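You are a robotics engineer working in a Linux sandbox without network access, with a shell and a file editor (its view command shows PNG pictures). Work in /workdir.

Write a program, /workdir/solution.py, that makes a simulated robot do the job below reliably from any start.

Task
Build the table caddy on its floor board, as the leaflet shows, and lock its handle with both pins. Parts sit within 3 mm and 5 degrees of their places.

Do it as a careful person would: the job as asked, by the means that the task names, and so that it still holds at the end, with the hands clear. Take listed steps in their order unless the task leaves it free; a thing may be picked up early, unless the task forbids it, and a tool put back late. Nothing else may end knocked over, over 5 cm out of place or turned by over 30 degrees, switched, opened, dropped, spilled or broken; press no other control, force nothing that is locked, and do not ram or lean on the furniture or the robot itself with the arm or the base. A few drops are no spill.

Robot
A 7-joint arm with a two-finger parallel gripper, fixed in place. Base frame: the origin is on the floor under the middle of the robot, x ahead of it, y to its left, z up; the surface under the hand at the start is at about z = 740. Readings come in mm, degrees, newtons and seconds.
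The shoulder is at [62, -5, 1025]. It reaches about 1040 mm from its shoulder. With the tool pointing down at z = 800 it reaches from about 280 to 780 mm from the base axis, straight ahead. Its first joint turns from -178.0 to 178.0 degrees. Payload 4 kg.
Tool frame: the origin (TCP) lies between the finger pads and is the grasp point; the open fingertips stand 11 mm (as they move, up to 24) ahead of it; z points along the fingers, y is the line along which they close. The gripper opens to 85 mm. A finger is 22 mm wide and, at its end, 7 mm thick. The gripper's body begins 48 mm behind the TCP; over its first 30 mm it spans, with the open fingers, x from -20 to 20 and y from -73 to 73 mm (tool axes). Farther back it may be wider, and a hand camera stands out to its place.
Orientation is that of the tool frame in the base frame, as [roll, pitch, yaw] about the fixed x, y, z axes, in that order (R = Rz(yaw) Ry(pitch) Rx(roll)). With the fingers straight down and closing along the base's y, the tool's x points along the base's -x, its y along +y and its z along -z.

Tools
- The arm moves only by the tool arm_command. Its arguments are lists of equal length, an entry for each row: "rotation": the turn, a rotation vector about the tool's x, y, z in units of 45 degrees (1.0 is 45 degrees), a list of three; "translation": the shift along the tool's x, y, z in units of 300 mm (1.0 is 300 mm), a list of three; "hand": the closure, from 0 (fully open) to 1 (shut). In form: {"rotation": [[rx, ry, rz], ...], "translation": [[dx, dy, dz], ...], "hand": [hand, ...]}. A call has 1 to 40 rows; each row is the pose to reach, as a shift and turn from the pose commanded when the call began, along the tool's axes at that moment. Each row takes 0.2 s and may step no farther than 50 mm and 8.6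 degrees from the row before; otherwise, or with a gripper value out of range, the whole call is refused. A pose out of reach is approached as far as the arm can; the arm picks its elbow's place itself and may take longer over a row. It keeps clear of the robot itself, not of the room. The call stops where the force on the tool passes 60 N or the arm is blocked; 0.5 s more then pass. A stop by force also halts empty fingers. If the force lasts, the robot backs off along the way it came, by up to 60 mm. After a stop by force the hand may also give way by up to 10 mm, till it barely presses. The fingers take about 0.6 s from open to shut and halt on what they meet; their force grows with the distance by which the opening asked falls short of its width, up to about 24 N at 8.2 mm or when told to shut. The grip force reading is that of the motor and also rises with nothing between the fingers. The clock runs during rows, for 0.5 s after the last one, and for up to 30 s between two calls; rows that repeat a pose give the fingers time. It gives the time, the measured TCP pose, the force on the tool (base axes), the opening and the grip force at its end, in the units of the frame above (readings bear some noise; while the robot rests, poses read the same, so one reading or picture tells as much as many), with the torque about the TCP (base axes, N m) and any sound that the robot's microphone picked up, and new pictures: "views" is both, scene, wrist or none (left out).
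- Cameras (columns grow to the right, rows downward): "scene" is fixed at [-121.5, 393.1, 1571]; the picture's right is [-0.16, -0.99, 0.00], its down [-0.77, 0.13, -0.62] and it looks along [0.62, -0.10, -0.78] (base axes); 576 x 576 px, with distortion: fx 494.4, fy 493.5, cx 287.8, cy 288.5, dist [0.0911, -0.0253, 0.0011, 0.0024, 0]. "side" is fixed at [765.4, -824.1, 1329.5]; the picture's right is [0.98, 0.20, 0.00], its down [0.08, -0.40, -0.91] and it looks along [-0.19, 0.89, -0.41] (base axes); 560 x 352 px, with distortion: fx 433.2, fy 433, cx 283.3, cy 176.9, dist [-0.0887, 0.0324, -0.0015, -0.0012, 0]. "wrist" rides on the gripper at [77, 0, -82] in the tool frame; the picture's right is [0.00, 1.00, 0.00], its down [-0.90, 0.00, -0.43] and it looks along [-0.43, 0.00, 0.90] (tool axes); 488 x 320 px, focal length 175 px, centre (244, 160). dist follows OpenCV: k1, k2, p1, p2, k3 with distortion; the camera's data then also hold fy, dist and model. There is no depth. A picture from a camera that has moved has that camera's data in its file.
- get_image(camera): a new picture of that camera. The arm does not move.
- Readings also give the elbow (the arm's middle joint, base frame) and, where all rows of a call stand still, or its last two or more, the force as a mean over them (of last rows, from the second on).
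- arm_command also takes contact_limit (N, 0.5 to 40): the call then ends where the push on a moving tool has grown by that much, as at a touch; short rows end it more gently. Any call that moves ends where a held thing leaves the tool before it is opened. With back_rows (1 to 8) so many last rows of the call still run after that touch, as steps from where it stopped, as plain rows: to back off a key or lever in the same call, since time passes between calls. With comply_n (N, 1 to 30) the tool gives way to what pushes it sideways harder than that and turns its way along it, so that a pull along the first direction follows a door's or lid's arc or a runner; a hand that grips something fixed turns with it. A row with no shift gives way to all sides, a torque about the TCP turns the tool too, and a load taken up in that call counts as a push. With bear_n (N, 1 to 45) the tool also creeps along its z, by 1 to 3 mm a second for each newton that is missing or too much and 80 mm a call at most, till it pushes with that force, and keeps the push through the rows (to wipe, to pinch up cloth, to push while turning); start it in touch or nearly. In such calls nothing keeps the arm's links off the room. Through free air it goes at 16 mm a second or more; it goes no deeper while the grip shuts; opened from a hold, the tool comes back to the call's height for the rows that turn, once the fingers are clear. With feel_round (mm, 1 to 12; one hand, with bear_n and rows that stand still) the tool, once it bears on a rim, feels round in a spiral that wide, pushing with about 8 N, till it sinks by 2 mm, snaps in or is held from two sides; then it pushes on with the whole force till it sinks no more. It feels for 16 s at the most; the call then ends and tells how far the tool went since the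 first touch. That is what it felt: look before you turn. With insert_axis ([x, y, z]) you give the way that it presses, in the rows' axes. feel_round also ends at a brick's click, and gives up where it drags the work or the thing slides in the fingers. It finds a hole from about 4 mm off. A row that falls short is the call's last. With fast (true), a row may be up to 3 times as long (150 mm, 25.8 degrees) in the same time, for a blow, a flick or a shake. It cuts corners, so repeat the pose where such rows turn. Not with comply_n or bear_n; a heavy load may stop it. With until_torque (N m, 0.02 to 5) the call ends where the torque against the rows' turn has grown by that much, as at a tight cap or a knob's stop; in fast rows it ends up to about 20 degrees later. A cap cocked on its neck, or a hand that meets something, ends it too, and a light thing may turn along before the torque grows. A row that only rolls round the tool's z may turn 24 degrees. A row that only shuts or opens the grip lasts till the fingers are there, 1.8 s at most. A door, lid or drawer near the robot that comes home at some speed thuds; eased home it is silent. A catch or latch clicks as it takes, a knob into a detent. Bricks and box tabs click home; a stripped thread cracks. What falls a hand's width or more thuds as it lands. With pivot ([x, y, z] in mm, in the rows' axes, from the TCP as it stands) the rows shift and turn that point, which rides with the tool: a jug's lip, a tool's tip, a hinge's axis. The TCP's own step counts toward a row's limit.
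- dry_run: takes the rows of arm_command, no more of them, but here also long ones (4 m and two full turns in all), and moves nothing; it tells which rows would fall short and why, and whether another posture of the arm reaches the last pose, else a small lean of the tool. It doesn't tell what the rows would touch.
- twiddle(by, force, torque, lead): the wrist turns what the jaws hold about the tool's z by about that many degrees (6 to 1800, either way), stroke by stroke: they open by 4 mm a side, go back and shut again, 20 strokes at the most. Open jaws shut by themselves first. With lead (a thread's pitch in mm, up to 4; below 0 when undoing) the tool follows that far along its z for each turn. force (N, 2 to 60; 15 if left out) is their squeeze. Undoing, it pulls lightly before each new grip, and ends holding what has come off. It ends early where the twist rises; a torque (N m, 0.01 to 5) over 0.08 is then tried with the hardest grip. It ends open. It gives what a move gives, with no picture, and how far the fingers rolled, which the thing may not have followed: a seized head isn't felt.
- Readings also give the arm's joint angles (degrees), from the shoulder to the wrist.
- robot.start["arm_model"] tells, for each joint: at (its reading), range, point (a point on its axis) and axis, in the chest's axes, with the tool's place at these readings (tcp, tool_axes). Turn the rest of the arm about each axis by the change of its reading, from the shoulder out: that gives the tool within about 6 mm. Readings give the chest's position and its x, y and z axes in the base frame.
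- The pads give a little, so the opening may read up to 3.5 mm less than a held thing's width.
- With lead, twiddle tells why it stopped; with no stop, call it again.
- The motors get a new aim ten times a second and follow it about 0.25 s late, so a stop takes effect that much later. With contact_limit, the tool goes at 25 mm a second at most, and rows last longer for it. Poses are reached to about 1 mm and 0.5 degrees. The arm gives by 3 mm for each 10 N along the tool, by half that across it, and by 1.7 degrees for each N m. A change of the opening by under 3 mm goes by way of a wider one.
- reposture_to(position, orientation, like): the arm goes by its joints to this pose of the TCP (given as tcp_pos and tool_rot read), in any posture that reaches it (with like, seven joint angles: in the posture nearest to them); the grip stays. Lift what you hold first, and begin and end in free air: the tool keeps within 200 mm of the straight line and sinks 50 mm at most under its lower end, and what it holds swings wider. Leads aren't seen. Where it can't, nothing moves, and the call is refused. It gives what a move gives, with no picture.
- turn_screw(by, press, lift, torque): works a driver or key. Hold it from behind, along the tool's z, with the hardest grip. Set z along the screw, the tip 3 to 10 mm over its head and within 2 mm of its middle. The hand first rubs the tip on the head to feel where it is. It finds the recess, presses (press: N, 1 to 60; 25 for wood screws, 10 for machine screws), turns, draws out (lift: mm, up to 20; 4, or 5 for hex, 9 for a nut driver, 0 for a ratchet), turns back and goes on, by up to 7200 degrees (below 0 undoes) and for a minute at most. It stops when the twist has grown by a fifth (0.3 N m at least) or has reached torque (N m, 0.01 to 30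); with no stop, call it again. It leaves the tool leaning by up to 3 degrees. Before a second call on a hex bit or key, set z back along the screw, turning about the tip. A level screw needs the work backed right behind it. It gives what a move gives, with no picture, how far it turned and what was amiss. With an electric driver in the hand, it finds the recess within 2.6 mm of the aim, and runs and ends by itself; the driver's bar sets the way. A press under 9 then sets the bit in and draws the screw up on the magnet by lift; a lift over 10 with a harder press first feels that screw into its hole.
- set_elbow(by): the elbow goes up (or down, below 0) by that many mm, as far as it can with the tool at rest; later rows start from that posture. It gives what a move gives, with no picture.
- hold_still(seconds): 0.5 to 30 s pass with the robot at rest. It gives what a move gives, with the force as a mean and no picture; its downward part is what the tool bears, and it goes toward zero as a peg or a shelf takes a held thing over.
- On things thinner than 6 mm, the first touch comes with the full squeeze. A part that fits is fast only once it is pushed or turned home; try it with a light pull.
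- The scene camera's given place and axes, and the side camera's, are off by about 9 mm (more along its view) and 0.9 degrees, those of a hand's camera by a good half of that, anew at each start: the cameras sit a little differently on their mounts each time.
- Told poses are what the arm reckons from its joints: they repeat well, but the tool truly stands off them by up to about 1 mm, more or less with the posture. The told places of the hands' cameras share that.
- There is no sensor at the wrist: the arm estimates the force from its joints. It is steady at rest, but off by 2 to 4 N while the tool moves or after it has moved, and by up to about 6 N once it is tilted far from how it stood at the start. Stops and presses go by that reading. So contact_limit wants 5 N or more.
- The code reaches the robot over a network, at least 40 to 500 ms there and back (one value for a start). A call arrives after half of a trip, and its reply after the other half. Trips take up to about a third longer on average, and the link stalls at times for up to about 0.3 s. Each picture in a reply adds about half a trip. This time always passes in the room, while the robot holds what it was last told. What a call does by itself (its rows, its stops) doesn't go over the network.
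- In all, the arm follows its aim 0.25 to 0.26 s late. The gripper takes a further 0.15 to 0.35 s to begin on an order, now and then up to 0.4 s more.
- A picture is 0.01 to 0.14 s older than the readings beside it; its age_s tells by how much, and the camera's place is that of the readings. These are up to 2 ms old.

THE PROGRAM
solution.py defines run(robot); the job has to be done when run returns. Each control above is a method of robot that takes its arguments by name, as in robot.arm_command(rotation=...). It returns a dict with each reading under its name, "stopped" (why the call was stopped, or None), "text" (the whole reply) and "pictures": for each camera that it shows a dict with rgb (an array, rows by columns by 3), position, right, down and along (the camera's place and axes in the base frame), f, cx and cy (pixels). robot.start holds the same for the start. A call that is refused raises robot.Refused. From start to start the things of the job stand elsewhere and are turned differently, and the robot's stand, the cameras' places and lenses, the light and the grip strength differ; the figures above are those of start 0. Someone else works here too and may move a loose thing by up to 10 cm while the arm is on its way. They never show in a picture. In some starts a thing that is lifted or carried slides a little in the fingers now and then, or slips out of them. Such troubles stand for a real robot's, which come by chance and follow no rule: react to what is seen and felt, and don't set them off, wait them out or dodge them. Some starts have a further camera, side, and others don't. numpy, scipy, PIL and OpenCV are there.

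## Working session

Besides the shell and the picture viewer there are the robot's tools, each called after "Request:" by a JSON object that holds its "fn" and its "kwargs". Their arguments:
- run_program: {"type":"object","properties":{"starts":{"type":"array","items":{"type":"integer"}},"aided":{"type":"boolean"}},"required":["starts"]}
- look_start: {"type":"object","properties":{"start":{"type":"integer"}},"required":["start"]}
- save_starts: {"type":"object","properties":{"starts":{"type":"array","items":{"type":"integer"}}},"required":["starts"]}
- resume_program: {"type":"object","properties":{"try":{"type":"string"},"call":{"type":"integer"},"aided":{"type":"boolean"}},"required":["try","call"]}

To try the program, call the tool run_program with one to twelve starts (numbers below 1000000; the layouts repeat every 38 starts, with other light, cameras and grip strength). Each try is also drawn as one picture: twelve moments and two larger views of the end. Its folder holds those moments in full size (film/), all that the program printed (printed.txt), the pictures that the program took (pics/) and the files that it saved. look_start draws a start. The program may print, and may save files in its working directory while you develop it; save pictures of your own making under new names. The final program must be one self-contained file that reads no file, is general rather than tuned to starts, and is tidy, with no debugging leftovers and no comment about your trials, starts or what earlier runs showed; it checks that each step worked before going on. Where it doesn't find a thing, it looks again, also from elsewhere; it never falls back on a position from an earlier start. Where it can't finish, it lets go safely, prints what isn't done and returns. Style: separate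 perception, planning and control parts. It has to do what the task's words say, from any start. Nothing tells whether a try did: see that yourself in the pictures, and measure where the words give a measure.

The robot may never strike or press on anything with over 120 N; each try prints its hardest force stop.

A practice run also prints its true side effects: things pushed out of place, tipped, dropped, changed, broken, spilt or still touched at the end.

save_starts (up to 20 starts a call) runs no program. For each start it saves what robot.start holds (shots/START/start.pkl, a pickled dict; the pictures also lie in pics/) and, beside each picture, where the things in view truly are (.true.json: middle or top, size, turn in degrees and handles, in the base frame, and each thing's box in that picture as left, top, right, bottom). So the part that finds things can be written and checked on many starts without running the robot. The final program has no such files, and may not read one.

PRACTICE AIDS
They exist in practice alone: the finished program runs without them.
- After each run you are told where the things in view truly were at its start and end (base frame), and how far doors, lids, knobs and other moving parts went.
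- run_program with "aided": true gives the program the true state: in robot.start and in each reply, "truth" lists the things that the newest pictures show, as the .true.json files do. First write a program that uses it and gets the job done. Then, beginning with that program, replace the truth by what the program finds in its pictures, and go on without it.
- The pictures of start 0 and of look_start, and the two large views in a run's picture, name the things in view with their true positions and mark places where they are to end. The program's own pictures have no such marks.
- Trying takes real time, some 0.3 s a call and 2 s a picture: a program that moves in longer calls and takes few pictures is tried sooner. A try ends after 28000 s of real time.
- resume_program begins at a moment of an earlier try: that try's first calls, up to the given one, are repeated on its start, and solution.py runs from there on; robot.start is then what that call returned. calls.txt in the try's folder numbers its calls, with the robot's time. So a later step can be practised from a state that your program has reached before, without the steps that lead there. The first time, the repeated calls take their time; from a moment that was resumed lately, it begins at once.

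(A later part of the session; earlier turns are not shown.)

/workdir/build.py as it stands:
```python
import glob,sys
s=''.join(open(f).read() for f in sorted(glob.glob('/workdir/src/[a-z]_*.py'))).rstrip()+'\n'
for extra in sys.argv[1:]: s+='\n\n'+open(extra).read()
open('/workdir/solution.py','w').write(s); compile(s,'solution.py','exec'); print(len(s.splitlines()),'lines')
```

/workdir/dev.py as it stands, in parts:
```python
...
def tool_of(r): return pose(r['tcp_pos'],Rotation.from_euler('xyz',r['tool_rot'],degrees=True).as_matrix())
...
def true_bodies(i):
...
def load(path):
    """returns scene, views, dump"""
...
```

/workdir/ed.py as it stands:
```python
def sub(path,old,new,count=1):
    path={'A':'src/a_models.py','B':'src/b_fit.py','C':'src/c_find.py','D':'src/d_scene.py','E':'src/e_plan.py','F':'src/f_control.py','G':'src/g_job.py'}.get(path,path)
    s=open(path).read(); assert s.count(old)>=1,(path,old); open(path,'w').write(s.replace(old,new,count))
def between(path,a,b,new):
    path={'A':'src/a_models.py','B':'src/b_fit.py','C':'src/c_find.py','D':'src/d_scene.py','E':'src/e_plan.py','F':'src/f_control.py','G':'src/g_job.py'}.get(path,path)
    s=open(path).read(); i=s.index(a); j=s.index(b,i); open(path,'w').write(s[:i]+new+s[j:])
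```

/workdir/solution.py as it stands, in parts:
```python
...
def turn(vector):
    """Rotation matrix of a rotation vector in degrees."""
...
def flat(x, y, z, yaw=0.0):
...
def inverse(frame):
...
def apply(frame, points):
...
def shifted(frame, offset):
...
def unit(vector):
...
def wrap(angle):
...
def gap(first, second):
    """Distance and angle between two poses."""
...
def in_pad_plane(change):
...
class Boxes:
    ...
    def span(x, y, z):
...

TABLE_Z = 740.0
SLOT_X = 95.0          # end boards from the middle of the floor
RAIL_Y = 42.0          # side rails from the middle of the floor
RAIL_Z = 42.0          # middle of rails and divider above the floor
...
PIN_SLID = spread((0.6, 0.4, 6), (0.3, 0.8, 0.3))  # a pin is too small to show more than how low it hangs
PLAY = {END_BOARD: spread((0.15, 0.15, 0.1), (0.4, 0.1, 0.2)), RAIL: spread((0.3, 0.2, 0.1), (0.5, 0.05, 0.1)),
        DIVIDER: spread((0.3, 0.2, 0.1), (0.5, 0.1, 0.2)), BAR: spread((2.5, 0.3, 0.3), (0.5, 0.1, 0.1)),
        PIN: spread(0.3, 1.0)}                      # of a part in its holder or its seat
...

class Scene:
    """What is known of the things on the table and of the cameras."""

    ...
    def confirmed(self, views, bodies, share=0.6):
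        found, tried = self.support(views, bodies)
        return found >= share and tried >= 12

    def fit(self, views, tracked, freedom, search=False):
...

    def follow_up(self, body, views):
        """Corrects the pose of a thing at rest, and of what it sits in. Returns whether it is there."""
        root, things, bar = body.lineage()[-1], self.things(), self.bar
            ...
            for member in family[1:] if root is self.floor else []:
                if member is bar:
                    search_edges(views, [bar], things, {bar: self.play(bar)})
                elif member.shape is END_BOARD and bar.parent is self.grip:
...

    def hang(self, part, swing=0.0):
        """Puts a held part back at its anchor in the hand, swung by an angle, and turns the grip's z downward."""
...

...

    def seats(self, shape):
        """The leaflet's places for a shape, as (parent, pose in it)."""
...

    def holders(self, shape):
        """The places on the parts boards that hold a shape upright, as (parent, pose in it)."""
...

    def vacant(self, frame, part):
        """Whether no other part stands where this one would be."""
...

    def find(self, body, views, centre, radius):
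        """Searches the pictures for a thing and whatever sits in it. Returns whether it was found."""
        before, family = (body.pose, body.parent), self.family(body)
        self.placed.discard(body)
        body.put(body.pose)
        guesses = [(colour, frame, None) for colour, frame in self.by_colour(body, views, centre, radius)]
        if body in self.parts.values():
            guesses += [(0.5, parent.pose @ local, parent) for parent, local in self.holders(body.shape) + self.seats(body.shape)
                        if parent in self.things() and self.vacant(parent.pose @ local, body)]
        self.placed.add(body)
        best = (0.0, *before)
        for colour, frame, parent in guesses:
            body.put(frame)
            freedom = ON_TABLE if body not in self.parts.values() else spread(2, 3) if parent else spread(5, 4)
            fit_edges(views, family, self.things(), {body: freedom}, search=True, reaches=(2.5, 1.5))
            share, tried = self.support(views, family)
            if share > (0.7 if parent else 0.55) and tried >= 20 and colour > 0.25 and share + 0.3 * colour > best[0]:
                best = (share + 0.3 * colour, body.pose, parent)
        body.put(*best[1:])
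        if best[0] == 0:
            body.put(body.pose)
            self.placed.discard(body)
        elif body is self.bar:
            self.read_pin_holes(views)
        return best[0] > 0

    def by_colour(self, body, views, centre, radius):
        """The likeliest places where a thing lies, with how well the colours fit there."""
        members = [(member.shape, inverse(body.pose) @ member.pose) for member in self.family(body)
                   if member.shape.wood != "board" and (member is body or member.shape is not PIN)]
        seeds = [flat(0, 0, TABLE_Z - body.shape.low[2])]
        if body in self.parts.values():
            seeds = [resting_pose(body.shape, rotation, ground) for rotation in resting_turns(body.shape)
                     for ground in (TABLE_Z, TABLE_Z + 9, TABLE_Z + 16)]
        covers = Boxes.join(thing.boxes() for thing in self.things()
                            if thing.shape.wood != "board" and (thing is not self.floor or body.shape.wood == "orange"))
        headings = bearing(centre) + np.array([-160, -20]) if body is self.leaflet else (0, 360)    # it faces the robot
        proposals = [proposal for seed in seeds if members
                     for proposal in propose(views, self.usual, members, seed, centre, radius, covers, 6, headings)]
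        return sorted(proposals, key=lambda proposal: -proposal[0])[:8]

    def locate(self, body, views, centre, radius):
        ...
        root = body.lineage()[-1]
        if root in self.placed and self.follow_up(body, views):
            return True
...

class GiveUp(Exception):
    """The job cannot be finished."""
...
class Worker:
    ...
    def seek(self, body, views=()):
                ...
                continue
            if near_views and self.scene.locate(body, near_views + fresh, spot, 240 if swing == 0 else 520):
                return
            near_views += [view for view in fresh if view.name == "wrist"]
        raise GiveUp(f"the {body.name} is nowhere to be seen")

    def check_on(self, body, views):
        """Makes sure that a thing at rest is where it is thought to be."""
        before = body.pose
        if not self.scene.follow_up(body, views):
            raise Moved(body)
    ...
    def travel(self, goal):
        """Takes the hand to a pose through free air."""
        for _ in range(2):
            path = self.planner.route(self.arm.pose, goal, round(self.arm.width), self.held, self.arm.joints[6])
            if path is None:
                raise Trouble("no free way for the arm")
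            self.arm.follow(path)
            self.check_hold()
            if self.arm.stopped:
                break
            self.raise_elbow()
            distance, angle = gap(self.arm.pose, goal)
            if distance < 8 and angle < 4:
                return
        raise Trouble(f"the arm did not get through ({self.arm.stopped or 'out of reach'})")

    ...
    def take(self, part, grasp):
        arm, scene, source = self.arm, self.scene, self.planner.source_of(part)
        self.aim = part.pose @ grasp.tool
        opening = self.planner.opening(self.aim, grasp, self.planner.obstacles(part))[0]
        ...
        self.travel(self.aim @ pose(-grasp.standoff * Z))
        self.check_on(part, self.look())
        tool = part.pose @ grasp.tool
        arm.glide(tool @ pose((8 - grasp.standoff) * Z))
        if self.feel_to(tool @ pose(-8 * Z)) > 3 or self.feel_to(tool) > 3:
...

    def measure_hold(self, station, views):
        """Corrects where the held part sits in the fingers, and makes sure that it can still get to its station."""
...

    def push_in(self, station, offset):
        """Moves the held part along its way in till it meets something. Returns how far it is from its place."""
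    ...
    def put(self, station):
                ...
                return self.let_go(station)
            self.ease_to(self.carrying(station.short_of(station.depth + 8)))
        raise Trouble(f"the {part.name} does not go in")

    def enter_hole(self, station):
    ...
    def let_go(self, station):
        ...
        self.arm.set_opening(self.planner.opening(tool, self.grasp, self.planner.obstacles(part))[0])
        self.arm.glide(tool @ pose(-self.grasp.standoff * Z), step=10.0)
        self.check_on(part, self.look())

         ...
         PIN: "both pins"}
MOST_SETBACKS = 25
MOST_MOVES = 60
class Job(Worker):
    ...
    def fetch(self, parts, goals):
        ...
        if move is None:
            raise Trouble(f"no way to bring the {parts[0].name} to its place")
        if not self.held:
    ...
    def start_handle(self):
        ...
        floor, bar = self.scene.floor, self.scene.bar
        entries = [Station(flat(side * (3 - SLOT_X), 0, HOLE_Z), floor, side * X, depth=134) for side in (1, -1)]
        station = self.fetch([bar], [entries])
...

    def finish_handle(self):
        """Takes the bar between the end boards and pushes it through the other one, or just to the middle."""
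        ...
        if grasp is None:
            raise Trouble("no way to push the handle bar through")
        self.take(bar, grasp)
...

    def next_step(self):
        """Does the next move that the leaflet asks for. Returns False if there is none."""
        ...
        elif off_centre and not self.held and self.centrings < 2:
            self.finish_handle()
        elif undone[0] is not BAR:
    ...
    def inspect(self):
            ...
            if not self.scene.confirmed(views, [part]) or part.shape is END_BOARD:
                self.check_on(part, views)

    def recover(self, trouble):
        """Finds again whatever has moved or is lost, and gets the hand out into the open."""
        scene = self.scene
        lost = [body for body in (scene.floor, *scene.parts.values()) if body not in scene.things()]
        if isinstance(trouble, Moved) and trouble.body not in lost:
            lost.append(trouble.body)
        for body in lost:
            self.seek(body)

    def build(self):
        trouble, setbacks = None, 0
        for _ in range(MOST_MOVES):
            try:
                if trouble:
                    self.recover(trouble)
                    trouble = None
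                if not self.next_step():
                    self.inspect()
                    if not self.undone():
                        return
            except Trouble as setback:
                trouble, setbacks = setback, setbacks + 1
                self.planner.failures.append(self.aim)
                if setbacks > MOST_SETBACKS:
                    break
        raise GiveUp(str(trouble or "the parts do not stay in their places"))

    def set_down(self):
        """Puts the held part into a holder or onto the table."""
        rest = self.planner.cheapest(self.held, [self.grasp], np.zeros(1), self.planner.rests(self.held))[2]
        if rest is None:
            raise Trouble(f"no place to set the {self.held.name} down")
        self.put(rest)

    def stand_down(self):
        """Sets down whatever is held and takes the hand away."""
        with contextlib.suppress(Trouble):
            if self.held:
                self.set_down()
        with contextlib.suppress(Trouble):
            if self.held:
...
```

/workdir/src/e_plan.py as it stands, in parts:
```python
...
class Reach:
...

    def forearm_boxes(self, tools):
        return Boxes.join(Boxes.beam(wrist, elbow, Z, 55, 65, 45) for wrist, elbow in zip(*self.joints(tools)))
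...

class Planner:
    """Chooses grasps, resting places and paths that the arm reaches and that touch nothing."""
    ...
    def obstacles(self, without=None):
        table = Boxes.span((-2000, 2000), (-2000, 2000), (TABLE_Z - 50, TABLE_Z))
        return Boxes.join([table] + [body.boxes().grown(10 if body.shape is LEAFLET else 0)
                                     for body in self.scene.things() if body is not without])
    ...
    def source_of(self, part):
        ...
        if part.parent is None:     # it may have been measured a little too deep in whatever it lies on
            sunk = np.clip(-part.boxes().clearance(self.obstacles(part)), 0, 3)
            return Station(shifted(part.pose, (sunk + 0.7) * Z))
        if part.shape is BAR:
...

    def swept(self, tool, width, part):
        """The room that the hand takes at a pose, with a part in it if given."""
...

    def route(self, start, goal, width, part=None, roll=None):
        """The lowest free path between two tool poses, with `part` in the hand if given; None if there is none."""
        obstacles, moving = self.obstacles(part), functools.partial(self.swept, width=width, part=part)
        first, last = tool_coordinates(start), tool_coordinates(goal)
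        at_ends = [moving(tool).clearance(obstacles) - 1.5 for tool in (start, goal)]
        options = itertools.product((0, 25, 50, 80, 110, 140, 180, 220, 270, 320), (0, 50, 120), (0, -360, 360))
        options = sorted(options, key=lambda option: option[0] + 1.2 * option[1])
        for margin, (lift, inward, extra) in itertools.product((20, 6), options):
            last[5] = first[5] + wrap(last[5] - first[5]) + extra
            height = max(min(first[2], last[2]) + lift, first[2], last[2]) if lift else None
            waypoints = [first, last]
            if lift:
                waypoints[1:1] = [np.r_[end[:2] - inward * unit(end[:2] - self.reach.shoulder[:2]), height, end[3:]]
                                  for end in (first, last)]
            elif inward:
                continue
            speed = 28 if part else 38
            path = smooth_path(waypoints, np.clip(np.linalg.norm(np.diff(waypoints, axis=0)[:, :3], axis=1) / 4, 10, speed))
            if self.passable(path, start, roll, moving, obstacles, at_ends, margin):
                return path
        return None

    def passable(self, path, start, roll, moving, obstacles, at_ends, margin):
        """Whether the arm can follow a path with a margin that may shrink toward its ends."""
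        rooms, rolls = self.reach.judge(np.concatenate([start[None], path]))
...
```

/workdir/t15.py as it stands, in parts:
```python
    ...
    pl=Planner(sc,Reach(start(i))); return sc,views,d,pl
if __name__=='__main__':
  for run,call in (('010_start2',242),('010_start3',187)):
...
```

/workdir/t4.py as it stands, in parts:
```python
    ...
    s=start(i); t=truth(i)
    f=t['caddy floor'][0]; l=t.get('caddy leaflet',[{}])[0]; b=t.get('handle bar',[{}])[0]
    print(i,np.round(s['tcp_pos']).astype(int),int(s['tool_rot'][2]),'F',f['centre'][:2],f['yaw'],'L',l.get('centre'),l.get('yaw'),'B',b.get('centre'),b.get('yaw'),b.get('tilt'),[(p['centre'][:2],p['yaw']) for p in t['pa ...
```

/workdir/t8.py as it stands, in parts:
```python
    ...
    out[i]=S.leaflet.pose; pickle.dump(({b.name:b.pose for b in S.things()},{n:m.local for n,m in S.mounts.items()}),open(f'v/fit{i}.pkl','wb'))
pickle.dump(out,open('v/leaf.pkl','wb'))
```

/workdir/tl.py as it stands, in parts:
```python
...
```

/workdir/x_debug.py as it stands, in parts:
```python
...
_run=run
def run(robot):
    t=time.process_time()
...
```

```bash
cd /workdir && cat > e2.py <<'E'
from ed import *
s=open('src/e_plan.py').read()
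i=s.index('    def swept(')
s=s[:i]+'''    def route(self, start, goal, width, part=None, roll=None):
        """The lowest free path between two tool poses, with `part` in the hand if given; None if there is none."""
        obstacles, movers = self.obstacles(part), [(hand_boxes(width), 0.0)]
        if part:
            movers += [(part.shape.boxes.moved(self.scene.in_hand(part)), sag) for sag in (0.0, SAG)]
        paths = [path for path in self.paths(start, goal, 28 if part else 38) if self.reach.follows(start, path, roll)]
        for (margin, count), path in itertools.product(((20, 3), (6, 2), (0, 2)), paths):
            if (all(keeps_clear(boxes, sag, start, path, obstacles, margin) for boxes, sag in movers[:count])
                    and self.reach.forearm_boxes(path[::2]).clearance(obstacles) > margin / 2):
                return path
        return None

    def paths(self, start, goal, speed):
        """Ways between two tool poses: straight, or lifted and drawn in toward the robot; the lowest first."""
        first, last = tool_coordinates(start), tool_coordinates(goal)
        detours = [(0, 0), *itertools.product((25, 50, 80, 110, 140, 180, 220, 270, 320), (0, 50, 120))]
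        for (lift, inward), extra in itertools.product(sorted(detours, key=lambda d: d[0] + 1.2 * d[1]), (0, -360, 360)):
            last[5] = first[5] + wrap(last[5] - first[5]) + extra
            height = max(min(first[2], last[2]) + lift, first[2], last[2])
            corners = [np.r_[end[:2] - inward * unit(end[:2] - self.reach.shoulder[:2]), height, end[3:]]
                       for end in (first, last) if lift]
            waypoints = np.array([first, *corners, last])
            yield smooth_path(waypoints, np.clip(np.linalg.norm(np.diff(waypoints[:, :3], axis=0), axis=1) / 4, 10, speed))
'''
open('src/e_plan.py','w').write(s)
sub('E','''    def forearm_boxes(''','''    def follows(self, start, path, roll=None):
        """Whether the arm can follow a path from a pose at which its last joint stands at `roll`."""
        rooms, rolls = self.judge(np.concatenate([start[None], path]))
        rolls = np.unwrap(rolls, period=360)
        if roll is not None:
            rolls += 360 * round((roll - rolls[0]) / 360)
        return (np.abs(rolls).max() <= max(170, abs(rolls[0]) + 1) and abs(rolls[-1]) <= 180
                and rooms.min() >= min(-6, rooms[0] - 3, rooms[-1] - 3))

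    def forearm_boxes(''')
sub('E','''class Planner:''','''def keeps_clear(boxes, sag, start, path, obstacles, margin):
    """Whether boxes that ride on the tool, `sag` lower, pass the obstacles with a margin that shrinks toward the ends."""
    def clearance(tool):
        return boxes.moved(shifted(tool, -sag * Z)).clearance(obstacles, margin + 2)

    ends = [(end, clearance(end) - 1.5) for end in (start, path[-1])]
    for tool in path[np.argsort(np.abs(np.arange(len(path)) - len(path) / 2))]:
        needed = min(margin, *(room + (margin + 2) * np.linalg.norm((tool - end)[:3, 3] * (0.006, 0.006, 0.001))
                               for end, room in ends))
        if clearance(tool) < needed:
            return False
    return True


class Planner:''')

# ---- scene
sub('D','BAR: spread((2.5, 0.3, 0.3), (0.5, 0.1, 0.1))','BAR: spread((1.0, 0.3, 0.3), (0.5, 0.1, 0.1))')
sub('D','''        found, tried = self.support(views, bodies)
        return found >= share and tried >= 12
''','''        """Whether the pictures together show these bodies where they are thought to be, or one of them clearly does."""
        shares, tried = np.transpose([self.support([view], bodies) for view in views])
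        return shares @ tried >= share * tried.sum() >= share * 12 or np.any((shares > 0.88) & (tried >= 40))
''')
sub('D','''    def follow_up(self, body, views):
        """Corrects the pose of a thing at rest, and of what it sits in. Returns whether it is there."""''',
'''    def follow_up(self, body, views, bar_shifted=False):
        """Corrects the pose of a thing at rest, and of what it sits in. Returns whether it is there."""''')
sub('D','''                if member is bar:
                    search_edges(views, [bar], things, {bar: self.play(bar)})''',
'''                if member is bar and bar_shifted:
                    search_edges(views, [bar], things, {bar: self.play(bar) + 2 * np.eye(6)[0]})''')
between('D','    def hang(','    def seats(','''    def hang(self, part, drop=0.0, swing=0.0):
        """Puts a held part back at its anchor in the hand, or so much lower and swung; the grip's z points downward."""
        down = -self.hand.pose[2, :3]
        self.grip.local = pose(rotation=turn(Y * np.degrees(np.arctan2(down[0], down[2]))))
        part.parent = self.grip
        part.local = pose(drop * Z, turn(Y * swing)) @ inverse(self.grip.local) @ part.anchor

    def follow_hold(self, part, views, refine=True):
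        """Corrects where a part sits in the fingers. Returns whether it is seen there, and how far it has slid."""
        best, before = (0.0, None), (self.grip.local, part.local)
        for drop, swing in SLIDES[:1 if part.shape is PIN else None]:
            self.hang(part, drop, swing)
            self.fit(views, [part], {self.grip: PIN_SLID if part.shape is PIN else SLID}, search=True)
            shares, tried = np.transpose([self.support([view], [part]) for view in views])
            weights = np.minimum(tried, 30)
            merit = shares @ weights / max(weights.sum(), 12) - 0.06 * bool(drop or swing)
            if merit > best[0]:
                best = (merit, in_pad_plane(self.in_hand(part) @ inverse(part.anchor)))
            if best[0] > 0.84:
                break
        seen, corners = best[0] > 0.5, apply(part.anchor, part.shape.corners)
        slid = np.linalg.norm(apply(best[1], corners) - corners, axis=1).max() if seen else 0.0
        if slid > LEAST_SLIDE:
            part.anchor = best[1] @ part.anchor
        if slid > LEAST_SLIDE or refine:
            self.hang(part)
            self.fit(views, [part], {self.grip: HELD})
        else:
            self.grip.local, part.local = before
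        return seen, slid

''')
sub('D','''PLAY = {''','''SLIDES = [(0, 0), (12, 0), (12, 8), (12, -8), (22, 0), *((5, side * swing) for swing in (16, 28, 42) for side in (1, -1))]
LEAST_SLIDE = 2.8
PLAY = {''')
between('D','    def holders(','    def vacant(','''    def holders(self, shape, leans=(0,)):
        """The places on the parts boards that hold a shape upright, as (parent, pose in it).

        A slat also stands on end in an end board's holder, where it may lean to either side.
        """
        places = [(self.kits[kit], local) for own, kit, local in PARTS.values() if own is shape]
        if shape in (RAIL, DIVIDER):
            stands = [pose(-9 * Z, turn(X * lean)) @ pose((shape.high[0] - 8.9) * Z, turn(Y * angle))
                      for lean in leans for angle in (90, -90)]
            places += [(kit, local @ stand) for kit, local in self.holders(END_BOARD) for stand in stands]
        return places

''')
between('D','    def find(','    def by_colour(','''    def find(self, body, views, centre, radius):
        """Searches the pictures for a thing and whatever sits in it. Returns whether it was found."""
        before, family, is_part = (body.pose, body.parent), self.family(body), body in self.parts.values()
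        self.placed.discard(body)
        body.put(body.pose)
        guesses = [(colour, frame, None) for colour, frame in self.by_colour(body, views, centre, radius) if colour > 0.25]
        if is_part:
            sockets = self.holders(body.shape, (0, 13, -13)) + self.seats(body.shape)
            guesses += [(0.5, parent.pose @ local, parent) for parent, local in sockets
                        if parent in self.things() and self.vacant(parent.pose @ local, body)]
            if body is self.bar and np.linalg.norm((inverse(self.floor.pose) @ body.pose)[1:3, 3] - (0, HOLE_Z)) < 15:
                guesses.append((0.5, body.pose, self.floor))
        self.placed.add(body)

        def tried_out(colour, frame, parent):
            body.put(frame)
            freedom = ON_TABLE if not is_part else spread(2, 3) if parent else spread(5, 4)
            fit_edges(views, family, self.things(), {body: freedom}, search=True, reaches=(2.5, 1.5))
            share, tried = self.support(views, family)
            sound = share > (0.7 if parent else 0.55) and tried >= 20 and not (is_part and self.sunk(body) > 4)
            return share + 0.3 * colour - (not sound), colour, body.pose, parent

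        results = sorted((tried_out(*guess) for guess in guesses), key=lambda result: -result[0])
        if is_part and results and results[0][0] - 0.3 * results[0][1] < 0.88:
            results += [tried_out(colour, leaning, None) for colour, frame, parent in guesses[:2] if parent is None
                        for leaning in leaning_poses(body.shape, frame)]
        merit, _, frame, parent = max(results, key=lambda result: result[0], default=(0, 0, *before))
        found = merit > 0.55
        body.put(*((frame, parent) if found else before[:1]))
        if not found:
            self.placed.discard(body)
        elif body is self.bar:
            self.read_pin_holes(views)
        return found

    def sunk(self, part):
        """How deep a part seems to be in the table or in another thing."""
        others = Boxes.join([TABLE] + [thing.boxes() for thing in self.things() if part not in thing.lineage()])
        return max(0.0, -part.boxes().clearance(others))

''')
sub('D','''class Scene:''','''def leaning_poses(shape, frame):
    """Poses that a lying part takes when one side or one end of it is propped up."""
    corners, middle = apply(frame, shape.corners), apply(frame, shape.middle)
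    level_axes = sorted((axis for axis in frame[:3, :3].T if abs(axis[2]) < 0.5), key=lambda axis: np.ptp(corners @ axis))
    for axis, angles in zip(level_axes, ((10, 20, 32), (18, 36, 54))):
        for angle in np.outer((1, -1), angles).flat:
            rotation = turn(axis * angle) @ frame[:3, :3]
            yield resting_pose(shape, rotation, corners[:, 2].min(), middle)


class Scene:''')
sub('D','''        if root in self.placed and self.follow_up(body, views):''','''        if root in self.placed and self.follow_up(body, views, bar_shifted=True):''')
sub('A','''TABLE_Z = 740.0
''','''TABLE_Z = 740.0
TABLE = Boxes.span((-2000, 2000), (-2000, 2000), (TABLE_Z - 50, TABLE_Z))
''')
sub('E','''        table = Boxes.span((-2000, 2000), (-2000, 2000), (TABLE_Z - 50, TABLE_Z))
        return Boxes.join([table] +''','''        return Boxes.join([TABLE] +''')
sub('E','''            sunk = np.clip(-part.boxes().clearance(self.obstacles(part)), 0, 3)
            return Station(shifted(part.pose, (sunk + 0.7) * Z))''','''            return Station(shifted(part.pose, (min(self.scene.sunk(part), 3) + 0.7) * Z))''')

# ---- control
sub('F','''class GiveUp(''','''class Stuck(Trouble):
    """The planner knows no way on."""


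class GiveUp(''')
sub('F','''            if near_views and self.scene.locate(body, near_views + fresh, spot, 240 if swing == 0 else 520):
                return
''','''            if near_views and self.scene.locate(body, near_views + fresh, spot, 240 if swing == 0 else 520):
                if body.parent or body not in self.scene.parts.values() or self.held or self.examine(body):
                    return
''')
sub('F','''    def check_on(self, body, views):
        """Makes sure that a thing at rest is where it is thought to be."""
        before = body.pose
        if not self.scene.follow_up(body, views):''','''    def examine(self, part):
        """Measures a loose part from close by. Returns whether it is there."""
        views, spot, side = [], part.middle(), np.sign(self.arm.joints[6])
        for roll in (120, 20, -80):
            for height in (150, 230):
                tool = self.lookout(spot, spot[2] + height, roll * side)
                if hand_boxes(round(self.arm.width)).moved(tool).clearance(self.planner.obstacles()) > 25:
                    with contextlib.suppress(Trouble):
                        self.travel(tool)
                        views += self.look()
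                        break
        return not views or self.scene.find(part, views, spot, 60)

    def check_on(self, body, views, bar_shifted=False):
        """Makes sure that a thing at rest is where it is thought to be."""
        before = body.pose
        if not self.scene.follow_up(body, views, bar_shifted):''')
sub('F','''        for _ in range(2):
            path = self.planner.route(self.arm.pose, goal, round(self.arm.width), self.held, self.arm.joints[6])
            if path is None:
                raise Trouble("no free way for the arm")
            self.arm.follow(path)
            self.check_hold()
            if self.arm.stopped:
                break
            self.raise_elbow()
            distance, angle = gap(self.arm.pose, goal)
            if distance < 8 and angle < 4:
                return
        raise Trouble(f"the arm did not get through ({self.arm.stopped or 'out of reach'})")''',
'''        for _ in range(3):
            path = self.planner.route(self.arm.pose, goal, round(self.arm.width), self.held, self.arm.joints[6])
            if path is None:
                self.feel_to(shifted(self.arm.pose, np.clip(LOOKOUT_Z - self.arm.pose[2, 3], 0, 40) * Z))
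                continue
            arrived = self.arm.follow(path)
            self.check_hold()
            if not arrived:
                break
            self.raise_elbow()
            distance, angle = gap(self.arm.pose, goal)
            if distance < 8 and angle < 4:
                return
        raise Trouble("the arm did not get through")''')
sub('F','self.aim = part.pose @ grasp.tool','self.aim = source.pose @ grasp.tool')
between('F','    def measure_hold(','    def push_in(','''    def measure_hold(self, station, views, refine=True):
        """Corrects where the held part sits in the fingers and makes sure that it can still get to its station.

        Returns whether it has slid.
        """
        part = self.held
        seen, slid = self.scene.follow_hold(part, views, refine)
        if not seen and part.shape is not PIN:
            raise Trouble(f"the {part.name} is not seen where it should be in the fingers")
        if slid > LEAST_SLIDE:
            self.grasp = Grasp(part.shape, inverse(part.anchor), self.grasp.width)
            if np.isinf(self.planner.costs(part, station, [self.grasp])[0]):
                raise Trouble(f"the {part.name} has slid too far in the fingers")
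        return slid > LEAST_SLIDE

    def hovering(self, station):
        """The tool pose that holds the part before a station; higher over a socket, as far as the arm reaches."""
        extras = (35, 18, 0) if station.way_in[2] < -0.9 else (0,)
        tools = np.array([self.carrying(station.short_of(station.run + extra)) for extra in extras])
        return next((tool for tool, margin in zip(tools, self.reach.judge(tools)[0]) if margin > 8), tools[-1])

    def hover(self, station):
        self.aim = self.carrying(station.pose)
        self.travel(self.hovering(station))

    def line_up(self, station):
        """Measures the held part and its station, and brings the part to just before the way in."""
        near = False
        for _ in range(6):
            views = self.look()
            slid = self.measure_hold(station, views, not (near and self.held.shape is PIN))   # its tip merges with a hole
            if station.parent:
                self.check_on(station.parent, views)
            near = not slid
            goal = self.carrying(station.short_of(station.depth + 5)) if near else self.hovering(station)
            distance, angle = gap(self.arm.pose, goal)
            self.ease_to(goal)
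            if near and distance < 2 and angle < 0.8:
                return

''')
sub('F','''            self.ease_to(self.carrying(station.short_of(station.depth + 8)))
        raise Trouble(f"the {part.name} does not go in")''','''            self.ease_to(self.carrying(station.short_of(station.depth + 8)))
            self.ease_to(self.hovering(station))
        raise Trouble(f"the {part.name} does not go in")''')
sub('F','''        self.check_on(part, self.look())

''' if False else '''        self.arm.glide(tool @ pose(-self.grasp.standoff * Z), step=10.0)
        self.check_on(part, self.look())''','''        self.arm.glide(tool @ pose(-self.grasp.standoff * Z), step=10.0)
        self.check_on(part, self.look(), bar_shifted=part.shape is BAR)''')

# ---- job
sub('G','raise Trouble(f"no way to bring','raise Stuck(f"no way to bring')
sub('G','raise Trouble("no way to push','raise Stuck("no way to push')
sub('G','raise Trouble(f"no place to set','raise Stuck(f"no place to set')
between('G','    def finish_handle(','    def next_step(','''    def push_handle(self):
        """Takes the bar that hangs in an end board and pushes it on: through the other one, or just to the middle."""
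        floor, bar = self.scene.floor, self.scene.bar
        offset, begin = bar.local[0, 3], Station(bar.local, floor)
        target = np.sign(offset) * BALANCED_X if abs(offset) > BALANCED_X + 15 else 0.0
        level = min((flat(target, 0, HOLE_Z) @ twin for twin in BAR.twins), key=lambda seat: gap(seat, bar.local)[1])
        home = Station(level, floor, -np.sign(offset) * X, depth=36, run=abs(offset - target))
        grasp = self.planner.cheapest(bar, *self.planner.taking(bar), [home])[1]
        if grasp is None:
            raise Stuck("no way to push the handle bar through")
        self.take(bar, grasp)
        try:
            if abs(offset) > 25 and not target:
                self.enter_hole(home)
            else:
                self.centrings += not target
                self.measure_hold(home, self.look())
        except Trouble:
            if self.held:
                self.ease_to(self.carrying(begin.pose))
                self.let_go(begin)
            raise
        self.slide(home)
        if not target:
            self.scene.follow_up(floor, self.look())
            self.rock(home)
        self.let_go(home)

''')
sub('G','self.finish_handle()','self.push_handle()',2)
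sub('G','flat(side * (3 - SLOT_X), 0, HOLE_Z)','flat(-side * BALANCED_X, 0, HOLE_Z)')
sub('G','MOST_SETBACKS = 25','BALANCED_X = SLOT_X - 3     # the middle of a bar that is balanced in one end board\nMOST_SETBACKS = 30')
sub('G','''                self.check_on(part, views)
''','''                self.check_on(part, views, bar_shifted=True)
''')
between('G','    def recover(','    def set_down(','''    def recover(self, trouble):
        """Finds again whatever has moved or is lost; after other trouble, checks on everything."""
        scene = self.scene
        lost = [body for body in (scene.floor, *scene.parts.values()) if body not in scene.things()]
        if isinstance(trouble, Moved):
            lost += [trouble.body] * (trouble.body not in lost)
        elif isinstance(trouble, Stuck) and self.held:
            return self.lay_down()
        elif not lost:
            views = self.look_from_above(scene.floor.middle(), 60 * np.sign(self.arm.joints[6]))
            if self.held:
                scene.follow_hold(self.held, views)
                self.grasp = Grasp(self.held.shape, inverse(self.held.anchor), self.grasp.width)
            roots = {part.lineage()[-1] for part in scene.parts.values()} - {scene.hand} | {scene.floor}
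            lost = [root for root in scene.things() if root in roots
                    and (not scene.follow_up(root, views, bar_shifted=True)
                         or isinstance(trouble, Stuck) and root in scene.parts.values())]
        for body in lost:
            self.seek(body)

    def build(self):
        trouble, setbacks = None, 0
        for _ in range(MOST_MOVES):
            try:
                if trouble:
                    self.recover(trouble)
                    trouble = None
                if not self.next_step():
                    self.inspect()
                    if not self.undone():
                        return
            except Trouble as setback:
                trouble, setbacks = setback, setbacks + (6 if isinstance(setback, Stuck) else 1)
                if not isinstance(setback, Moved):
                    self.planner.failures.append(self.aim)
                if setbacks > MOST_SETBACKS:
                    break
        raise GiveUp(str(trouble or "the parts do not stay in their places"))

''')
between('G','    def stand_down(','def run(','''    def lay_down(self):
        """Lowers the held part onto a free spot however it hangs in the fingers, and lets go."""
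        spot, ground = self.planner.free_spots(self.held, 1)[0]
        self.hover(Station(resting_pose(self.held.shape, self.held.pose[:3, :3], ground + 30, spot)))
        self.feel_to(shifted(self.arm.pose, (ground - self.arm.pose[2, 3]) * Z), 6.0)
        self.let_go(Station(self.held.pose))

    def stand_down(self):
        """Puts down whatever is held and takes the hand away."""
        for way in (self.set_down, self.lay_down):
            with contextlib.suppress(Trouble):
                if self.held:
                    way()
        with contextlib.suppress(Trouble):
            self.travel(self.lookout(self.arm.pose[:3, 3], LOOKOUT_Z, 0))


''')
E
python e2.py && python build.py x_debug.py && python -c "import ast;ast.parse(open('/workdir/solution.py').read())"
```

```text
2027 lines
```

```bash
cd /workdir && sed -n 1,25p t7.py && cat > sim.py <<'E'
"""Kinematic dry run of the job logic."""
from dev import *
import sys
class R:
    class Refused(Exception): pass
    def __init__(s,i): s.start=start(i)
LEAF={}
def setup(i):
    job=Job(R(i)); sc=job.scene; B=true_bodies(i); t=truth(i)
    sc.floor.put(B['floor'].pose); 
    for k in KITS: sc.kits[k].put(B[k].pose)
    if 'bar' in B: sc.bar.put(B['bar'].pose)
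    else: return None
    if 'caddy leaflet' not in t: return None
    l=t['caddy leaflet'][0]; sc.leaflet.put(flat(*l['centre'][:2],741,l['yaw'])@pose((0,-72,0)))
    sc.placed|={sc.floor,sc.leaflet,sc.bar,*sc.kits.values()}
    arm=job.arm; job.log=[]; job.minroom=99
    def follow(path,**k):
        path=np.array(list(path)); rooms,rolls=job.reach.judge(np.concatenate([arm.pose[None],path])); rolls=np.unwrap(rolls,period=360)
        arm.joints=list(arm.joints); arm.joints[6]+=rolls[-1]-rolls[0]; arm.pose=arm.hand.local=path[-1]; job.minroom=min(job.minroom,rooms.min()); return True
    arm.follow=follow
    def set_opening(w): arm.width=w if w else job.want
    arm.set_opening=set_opening
    arm.pose=arm.hand.local=job.lookout(sc.floor.middle(),1000,60); arm.joints=[0]*6+[job.reach.judge(arm.pose[None])[1][0]]
    job.look=lambda *a:[]; job.check_on=lambda *a,**k:None; job.measure_hold=lambda *a:False; job.raise_elbow=lambda:None; job.inspect=lambda:None
    sc.follow_up=lambda *a,**k:True; sc.follow_hold=lambda *a,**k:(True,0); job.seek=lambda *a:None
    def push_in(st,off): follow([job.carrying(st.pose)]); return 0
    job.push_in=push_in
    take=job.take
    def tk(part,g): job.want=g.width; take(part,g)
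    job.take=tk
    lg=job.let_go
    def let_go(st):
        g=job.grasp; job.log.append(f"{job.held.name[:1]}{'' if st.parent in (sc.floor,sc.bar) else '>'+(st.parent.name[0] if st.parent else 'T')}:w{g.width:.0f}t{np.degrees(np.arccos(min(1,-(st.pose@g.tool)[2,2]))):.0f}"+(str(np.round(apply(g.tool,Z*fingertip(g.width))[1:]).astype(int).tolist()).replace(' ','') if job.held.shape is PIN else '')); lg(st)
    job.let_go=let_go
    def tinit(s,*a): Exception.__init__(s,*a); job.log.append('!!'+str(a[0])[:25])
    Trouble.__init__=tinit
    return job
def go(job):
    try: job.build(); return 'ok'
    except GiveUp as e: return 'FAIL'
if __name__=='__main__':
    for i in eval(sys.argv[1]):
        t=time.time(); job=setup(i)
        if job is None: print(i,'no truth'); continue
        r=go(job); print(i,r,f'room {job.minroom:.0f} {time.time()-t:.0f}s',' '.join(x for x in job.log if not x.endswith('t0') or '>' in x),flush=True)
E
(python sim.py "range(0,38,2)" > o1.txt 2>&1 &  python sim.py "range(1,38,2)" > o2.txt 2>&1; wait); sort -n o1.txt o2.txt | cut -c1-200
```

```text
from dev import *
TR=pickle.load(open('v/true.pkl','rb'))
t=time.time()
for sh in GRIP_SITES: g=grasps_of(sh); print(len(g),np.percentile([x.cost for x in g],[0,25,50,100]),time.time()-t)
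class S:
    def __init__(s,B): s.B=B
    def things(s): return list(s.B.values())
def desc(g): return f'{g.width:.0f}@{np.round(apply(g.tool,Z*fingertip(g.width))).astype(int)}'
for i in range(38):
    B=true_bodies(i); s=start(i); t=time.time()
    v=View('scene',s['pictures']['scene'],Body('m',None),hand_boxes(85).grown(2).moved(tool_of(s))); U={'scene':usual_colour(v)}
    c=[F for sc,F in propose([v],U,[(LEAFLET,np.eye(4))],flat(0,0,740),(570,530),160,Boxes.join([]),10) if abs(wrap(bearing(F[:3,0])+45))<30]
    if c and abs(wrap(bearing(c[0][:3,0])+45))<4: B['leaflet']=Body('leaflet',LEAFLET,c[0])
    else: B['leaflet']=Body('leaflet',LEAFLET,flat(*(B['floor'].pose[:2,3]+110),740,-45))
    P=Planner(S(B),Reach(s)); F=B['floor']; out=[]
    def go(name,st,src=None,do=True):
        part=B[name]; G=grasps_of(part.shape); base=np.array([g.cost for g in G])+P.costs(part,src or Station(part.pose,depth=15),G)
        idx=np.nonzero(np.isfinite(base))[0]; best=(np.inf,None,None)
        for x in st:
          for tw in x.twins(part.shape):
            if len(idx):
                c=base[idx]+P.costs(part,tw,[G[k] for k in idx]); k=c.argmin()
                if c[k]<best[0]: best=(c[k],G[idx[k]],tw)
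        tw=best[2] or st[0]
        out.append(f'{best[0]:.1f}'+(f'/{best[1].width:.0f}/{np.degrees(np.arccos(min(1,-(tw.pose@best[1].tool)[2,2]))):.0f}' if best[1] else f'(n{len(idx)})'))
0 ok room 21 10s p:w16t15[12,5] p:w16t0[-8,5]
1 no truth
2 no truth
3 no truth
4 no truth
5 no truth
6 no truth
7 no truth
8 no truth
9 no truth
10 ok room 14 7s e:w12t15 p:w16t0[8,5] p:w16t0[8,5]
11 no truth
12 no truth
13 no truth
14 no truth
15 no truth
16 no truth
17 no truth
18 no truth
19 no truth
20 no truth
21 ok room 26 10s p:w16t0[-8,5] p:w16t0[8,5]
22 no truth
23 no truth
24 no truth
25 no truth
26 no truth
27 no truth
28 no truth
29 no truth
30 no truth
31 no truth
32 no truth
33 no truth
34 no truth
35 ok room 4 7s p:w16t0[-8,5] p:w16t0[8,5]
36 ok room 29 8s e:w12t15 p:w16t0[8,5] p:w16t0[8,5]
37 no truth
```

```bash
cd /workdir && python - <<'E'
from dev import *
out={}
for i in range(38):
    B=true_bodies(i); s=start(i); t=truth(i)
    v=View('scene',s['pictures']['scene'],Body('m',None),hand_boxes(85).grown(2).moved(tool_of(s))); U={'scene':usual_colour(v)}
    c=[F for sc,F in propose([v],U,[(LEAFLET,np.eye(4))],flat(0,0,740),(570,530),220,Boxes.join([]),10,(-75,-15))]
    L=Body('l',LEAFLET,c[0]); fit_edges([v],[L],[L],{L:ON_TABLE},True)
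    l=t.get('caddy leaflet')
    out[i]=L.pose
    print(i,'bar' in B,np.round(B['floor'].pose[:2,3]),round(bearing(B['floor'].pose[:3,0])),np.round(L.middle()[:2]),round(bearing(L.pose[:3,0])),'%.2f'%edge_support([v],[L],[L])[0],l[0]['centre'][:2] if l else '',end=' | ' if i%2==0 else '\n')
pickle.dump(out,open('v/leaf.pkl','wb'))
E
```

```text
0 True [510. 331.] 70 [667. 489.] -45 0.85 [683.0, 514.0] | 1 True [490. 497.] -164 [643. 646.] -45 0.80 
2 True [434. 400.] 29 [641. 543.] -45 0.59  | 3 True [441. 439.] -47 [608. 570.] -46 0.78 
4 True [386. 458.] -141 [559. 601.] -44 0.79  | 5 True [338. 386.] -37 [555. 597.] -50 0.71 
6 True [443. 392.] -178 [690. 752.] -81 0.48  | 7 True [425. 328.] 13 [569. 583.] -43 0.74 
8 True [371. 345.] 73 [602. 550.] -48 0.94  | 9 True [433. 339.] 89 [605. 502.] -44 0.79 
10 True [314. 431.] 27 [556. 541.] -48 0.71 [566.0, 558.0] | 11 True [406. 357.] -99 [630. 587.] -46 0.64 
12 True [394. 233.] 116 [657. 493.] -44 0.78  | 13 True [249. 382.] -154 [509. 531.] -45 0.80 
14 True [380. 406.] 16 [543. 623.] -44 0.79  | 15 True [498. 484.] 38 [627. 701.] -47 0.67 
16 True [381. 508.] -111 [525. 830.] -48 0.50  | 17 True [498. 384.] 68 [656. 596.] -46 1.00 
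18 True [413. 404.] -51 [664. 572.] -45 0.85  | 19 True [390. 403.] -55 [662. 643.] -45 0.83 
20 True [413. 440.] -139 [663. 593.] -46 1.00  | 21 True [414. 360.] 3 [596. 488.] -76 0.54 [577.0, 549.0]
22 True [305. 420.] -52 [576. 636.] -44 0.93  | 23 True [427. 359.] -163 [527. 627.] -35 0.67 
24 True [427. 460.] 42 [641. 637.] -45 0.99  | 25 True [361. 413.] 44 [622. 501.] -46 0.83 
26 True [432. 277.] 120 [641. 403.] -49 0.88  | 27 True [344. 467.] 57 [650. 577.] -46 0.76 
28 True [337. 343.] -38 [613. 586.] -44 0.50  | 29 True [435. 451.] -133 [612. 597.] -43 0.78 
30 True [305. 308.] -51 [589. 586.] -47 0.63  | 31 True [519. 400.] 68 [747. 566.] -46 0.91 
32 True [519. 349.] 32 [708. 562.] -45 0.52  | 33 True [560. 457.] 118 [731. 576.] -45 0.76 
34 True [440. 415.] 53 [643. 592.] -45 0.50  | 35 True [390. 383.] -150 [560. 534.] -45 0.80 [577.0, 549.0]
36 True [471. 404.] 129 [639. 499.] -46 0.77 [655.0, 512.0] | 37 True [481. 422.] 58 [657. 645.] -51 0.74 
```

```bash
cd /workdir && python - <<'E'
from ed import *
sub('sim.py',"""    if 'caddy leaflet' not in t: return None
    l=t['caddy leaflet'][0]; sc.leaflet.put(flat(*l['centre'][:2],741,l['yaw'])@pose((0,-72,0)))
""","""    L=LEAF[i]; mid=apply(L,LEAFLET.middle)[:2] if i!=21 else (560,534)
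    sc.leaflet.put(flat(*mid,741,-45)@pose((0,-72,0)))
""")
sub('sim.py','LEAF={}',"LEAF=pickle.load(open('v/leaf.pkl','rb'))")
E
export OMP_NUM_THREADS=1 OPENBLAS_NUM_THREADS=1; (python sim.py "range(0,38,2)" > o1.txt 2>&1 &  python sim.py "range(1,38,2)" > o2.txt 2>&1; wait); sort -n o1.txt o2.txt | cut -c1-200
```

```text
0 ok room 21 9s p:w16t15[12,5] p:w16t0[-8,5]
1 ok room -3 9s e:w12t30 e:w12t30 h:w16t15 p:w16t30[18,7] p:w16t0[-9,5]
2 ok room 1 7s p:w16t15[12,5] p:w16t0[8,5]
3 ok room 1 8s e:w12t15 p:w16t0[8,5] p:w16t0[-8,5]
4 ok room 10 6s e:w12t15 e:w12t15 p:w16t15[12,5] p:w16t0[8,5]
5 ok room 16 7s e:w12t15 e:w12t15 p:w16t0[8,5] p:w16t0[-8,5]
6 ok room 7 5s e:w12t15 e:w12t30 p:w16t15[12,5] p:w16t0[-9,5]
7 ok room -5 7s e:w12t15 p:w16t0[-8,5] p:w16t0[8,5]
8 ok room 12 6s e:w12t15 h:w16t15 p:w16t0[8,5] p:w16t0[-8,5]
9 ok room 32 7s p:w16t0[8,5] p:w16t0[-8,5]
10 ok room 14 6s e:w12t15 p:w16t0[8,5] p:w16t0[8,5]
11 ok room 20 6s e:w12t15 e:w12t30 p:w16t0[-8,5] p:w16t0[-8,5]
12 ok room 29 8s p:w16t0[8,5] p:w16t0[-8,5]
13 ok room 10 7s e:w12t15 e:w12t15 p:w16t0[8,5] p:w16t0[-8,5]
14 ok room 8 7s e:w12t15 p:w16t0[-8,5] p:w16t0[-8,5]
15 ok room 5 5s e:w40t30 e:w12t45 h:w16t15 p:w16t30[18,7] p:w16t0[-8,5]
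16 ok room 1 4s e:w12t30 e:w12t45 p:w16t30[18,7] p:w16t15[-7,5]
17 ok room 1 6s e:w12t15 e:w12t15 p:w16t15[-12,5] p:w16t0[8,5]
18 ok room 0 6s e:w12t15 e:w12t15 p:w16t0[8,5] p:w16t0[-8,5]
19 FAIL room 18 2s e:w12t30 !!no way to bring the end b !!no way to bring the end b !!no way to bring the end b !!no way to bring the end b !!no way to bring the end b !!no way to bring the end b
20 ok room -1 5s e:w12t15 e:w12t15 p:w16t15[12,5] p:w16t0[-8,5]
21 ok room 26 6s p:w16t0[-8,5] p:w16t0[8,5]
22 ok room 10 7s e:w40t15 e:w40t30 p:w16t0[8,5] p:w16t0[8,5]
23 ok room 0 8s p:w16t15[12,5] p:w16t0[8,5]
24 ok room 1 7s e:w40t15 e:w12t15 p:w16t15[-12,5] p:w16t0[8,5]
25 ok room 34 7s h:w16t15 p:w16t15[12,5] p:w16t0[8,5]
26 ok room 24 8s h:w16t15 p:w16t0[8,5] p:w16t0[8,5]
27 ok room 7 6s e:w12t15 e:w12t15 h:w16t15 p:w16t15[12,5] p:w16t0[-8,5]
28 ok room 5 8s e:w12t15 e:w12t15 p:w16t0[8,5] p:w16t0[-8,5]
29 ok room -4 5s e:w12t15 e:w12t15 p:w16t15[-12,5] p:w16t0[8,5]
30 ok room 5 9s e:w12t15 p:w16t0[8,5] p:w16t0[-8,5]
31 ok room 25 6s e:w12t30 e:w12t30 p:w16t30[18,7] p:w16t0[-8,5]
32 ok room -2 6s e:w40t15 e:w12t15 p:w16t15[-12,5] p:w16t0[8,5]
33 FAIL room 7 27s e:w12t15 e:w12t15 !!the arm did not get throu !!the arm did not get throu !!the arm did not get throu !!the arm did not get throu !!the arm did not get throu !!the arm did not get t
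34 ok room -4 5s e:w12t15 e:w12t15 p:w16t15[12,5] p:w16t0[-8,5]
35 ok room 4 8s p:w16t0[-8,5] p:w16t0[8,5]
36 ok room 29 8s e:w12t15 p:w16t0[8,5] p:w16t0[8,5]
37 ok room -4 6s e:w40t30 e:w12t30 p:w16t30[18,7] p:w16t0[-9,5]
```

```bash
cd /workdir && cat > t18.py <<'E'
from sim import *
job=setup(19); go(job); sc=job.scene; pl=job.planner
p=job.spare(END_BOARD)[0]; print(p6(p.pose), p6(sc.kits['end kit'].pose), np.linalg.norm(p.pose[:2,3]-job.reach.shoulder[:2]))
g,c=pl.taking(p); print(np.isfinite(c).sum())
for k in np.nonzero(np.isfinite(c))[0]: print(g[k].width,p6(g[k].tool),c[k])
tools=p.pose@np.array([x.tool for x in g]); m=job.reach.judge(tools)[0]; print(np.sort(m)[-20:])
for parent,local in job.open_seats(END_BOARD):
    for tw in Station(local,parent,depth=15.4).twins(END_BOARD): print(p6(tw.pose),np.isfinite(pl.costs(p,tw,g)).sum())
job=setup(33); tr=job.travel
def travel(goal):
    try: tr(goal)
    except Trouble:
        print('from',tool_coordinates(job.arm.pose),'to',tool_coordinates(goal),job.held and job.held.name,job.arm.joints[6],job.reach.judge(goal[None])); raise GiveUp('')
job.travel=travel; go(job); print(job.log,p6(job.scene.floor.pose))
E
python t18.py
```

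```text
[252.28 767.88 766.9    0.     0.    53.  ] [273.11 695.83 749.     0.     0.   -37.  ] 791.5842289816168
12
12 [ -7.97   0.   136.14   0.   105.     0.  ] 2.671057772634294
12 [ -7.97   0.   136.14 142.8    0.   109.58] 2.671057772634294
12 [ -7.14   0.   138.12   0.   120.     0.  ] 1.446462555207761
12 [ -7.14   0.   138.12 155.88   0.    90.  ] 1.446462555207761
12 [ -5.83   0.   139.83   0.   135.     0.  ] 1.3372137767551069
12 [ -5.83   0.   139.83 166.3    0.    68.88] 1.3372137767551069
12 [ -4.12   0.   141.14   0.   150.     0.  ] 0.8987256520670146
12 [ -4.12   0.   141.14 173.87   0.    46.59] 0.8987256520670146
12 [ -7.97   0.   114.14   0.   105.     0.  ] 2.7975975976728638
12 [ -7.97   0.   114.14 142.8    0.   109.58] 2.7975975976728638
12 [ -7.14   0.   116.12   0.   120.     0.  ] 1.3361723213160288
12 [ -7.14   0.   116.12 155.88   0.    90.  ] 1.3361723213160288
[-10.43 -10.43 -10.04 -10.04  -9.87  -9.87  -9.81  -9.81   3.77   3.77   7.38   7.38  28.7   28.7   38.95  38.95  41.55  41.55  54.56  54.56]
[444.49 325.18 756.     0.     0.    35.  ] 45
[ 444.49  325.18  756.     -0.     -0.   -145.  ] 45
from [730.8  237.49 942.84  10.04 -11.15  42.  ] to [589.06 491.81 871.84  13.24   7.04 118.  ] side rail 1 27.081183290438307 (array([-0.74]), array([82.03]))
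['e:w12t15', 'e:w12t15', '!!the arm did not get throu'] [560. 457. 756.   0.   0. 118.]
```

```bash
cd /workdir && cat > t18.py <<'E'
from sim import *
job=setup(19); go(job); sc=job.scene; pl=job.planner
p=job.spare(END_BOARD)[0]
g,c=pl.taking(p); idx=np.nonzero(np.isfinite(c))[0][2:8]
ob=pl.obstacles(p)
for parent,local in job.open_seats(END_BOARD):
    for tw in Station(local,parent,depth=15.4).twins(END_BOARD):
        T=tw.pose@np.array([g[k].tool for k in idx]); w,e=job.reach.joints(T)
        print(job.reach.judge(T),[round(pl.hand_room([t],12,ob),1) for t in T],np.degrees(np.arccos(np.sum(unit(w-e)*T[:,:3,2],1))))
print(len(pl.rests(p)),[np.isfinite(pl.costs(p,r,[g[k] for k in idx])).sum() for r in pl.rests(p)])
E
python t18.py
```

```text
(array([-101.79, -101.79,  -87.46,  -87.46,  -29.09,  -29.09]), array([  -0.81,  179.19,    7.74, -172.26,  146.31,  -33.69])) [3.0, 3.0, 3.0, 3.0, 3.0, 3.0] [63.56 63.56 25.03 25.03  8.3   8.3 ]
(array([-118.77, -118.77,  -74.76,  -74.76,   20.82,  -30.08]), array([ -7.11, 172.89,  -5.29, 174.71,  -3.97, 176.03])) [3.0, 3.0, 3.0, 3.0, 3.0, 3.0] [151.59 151.59 136.92 136.92 105.06 105.06]
6 [np.int64(0), np.int64(0), np.int64(6), np.int64(0), np.int64(6), np.int64(0)]
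```

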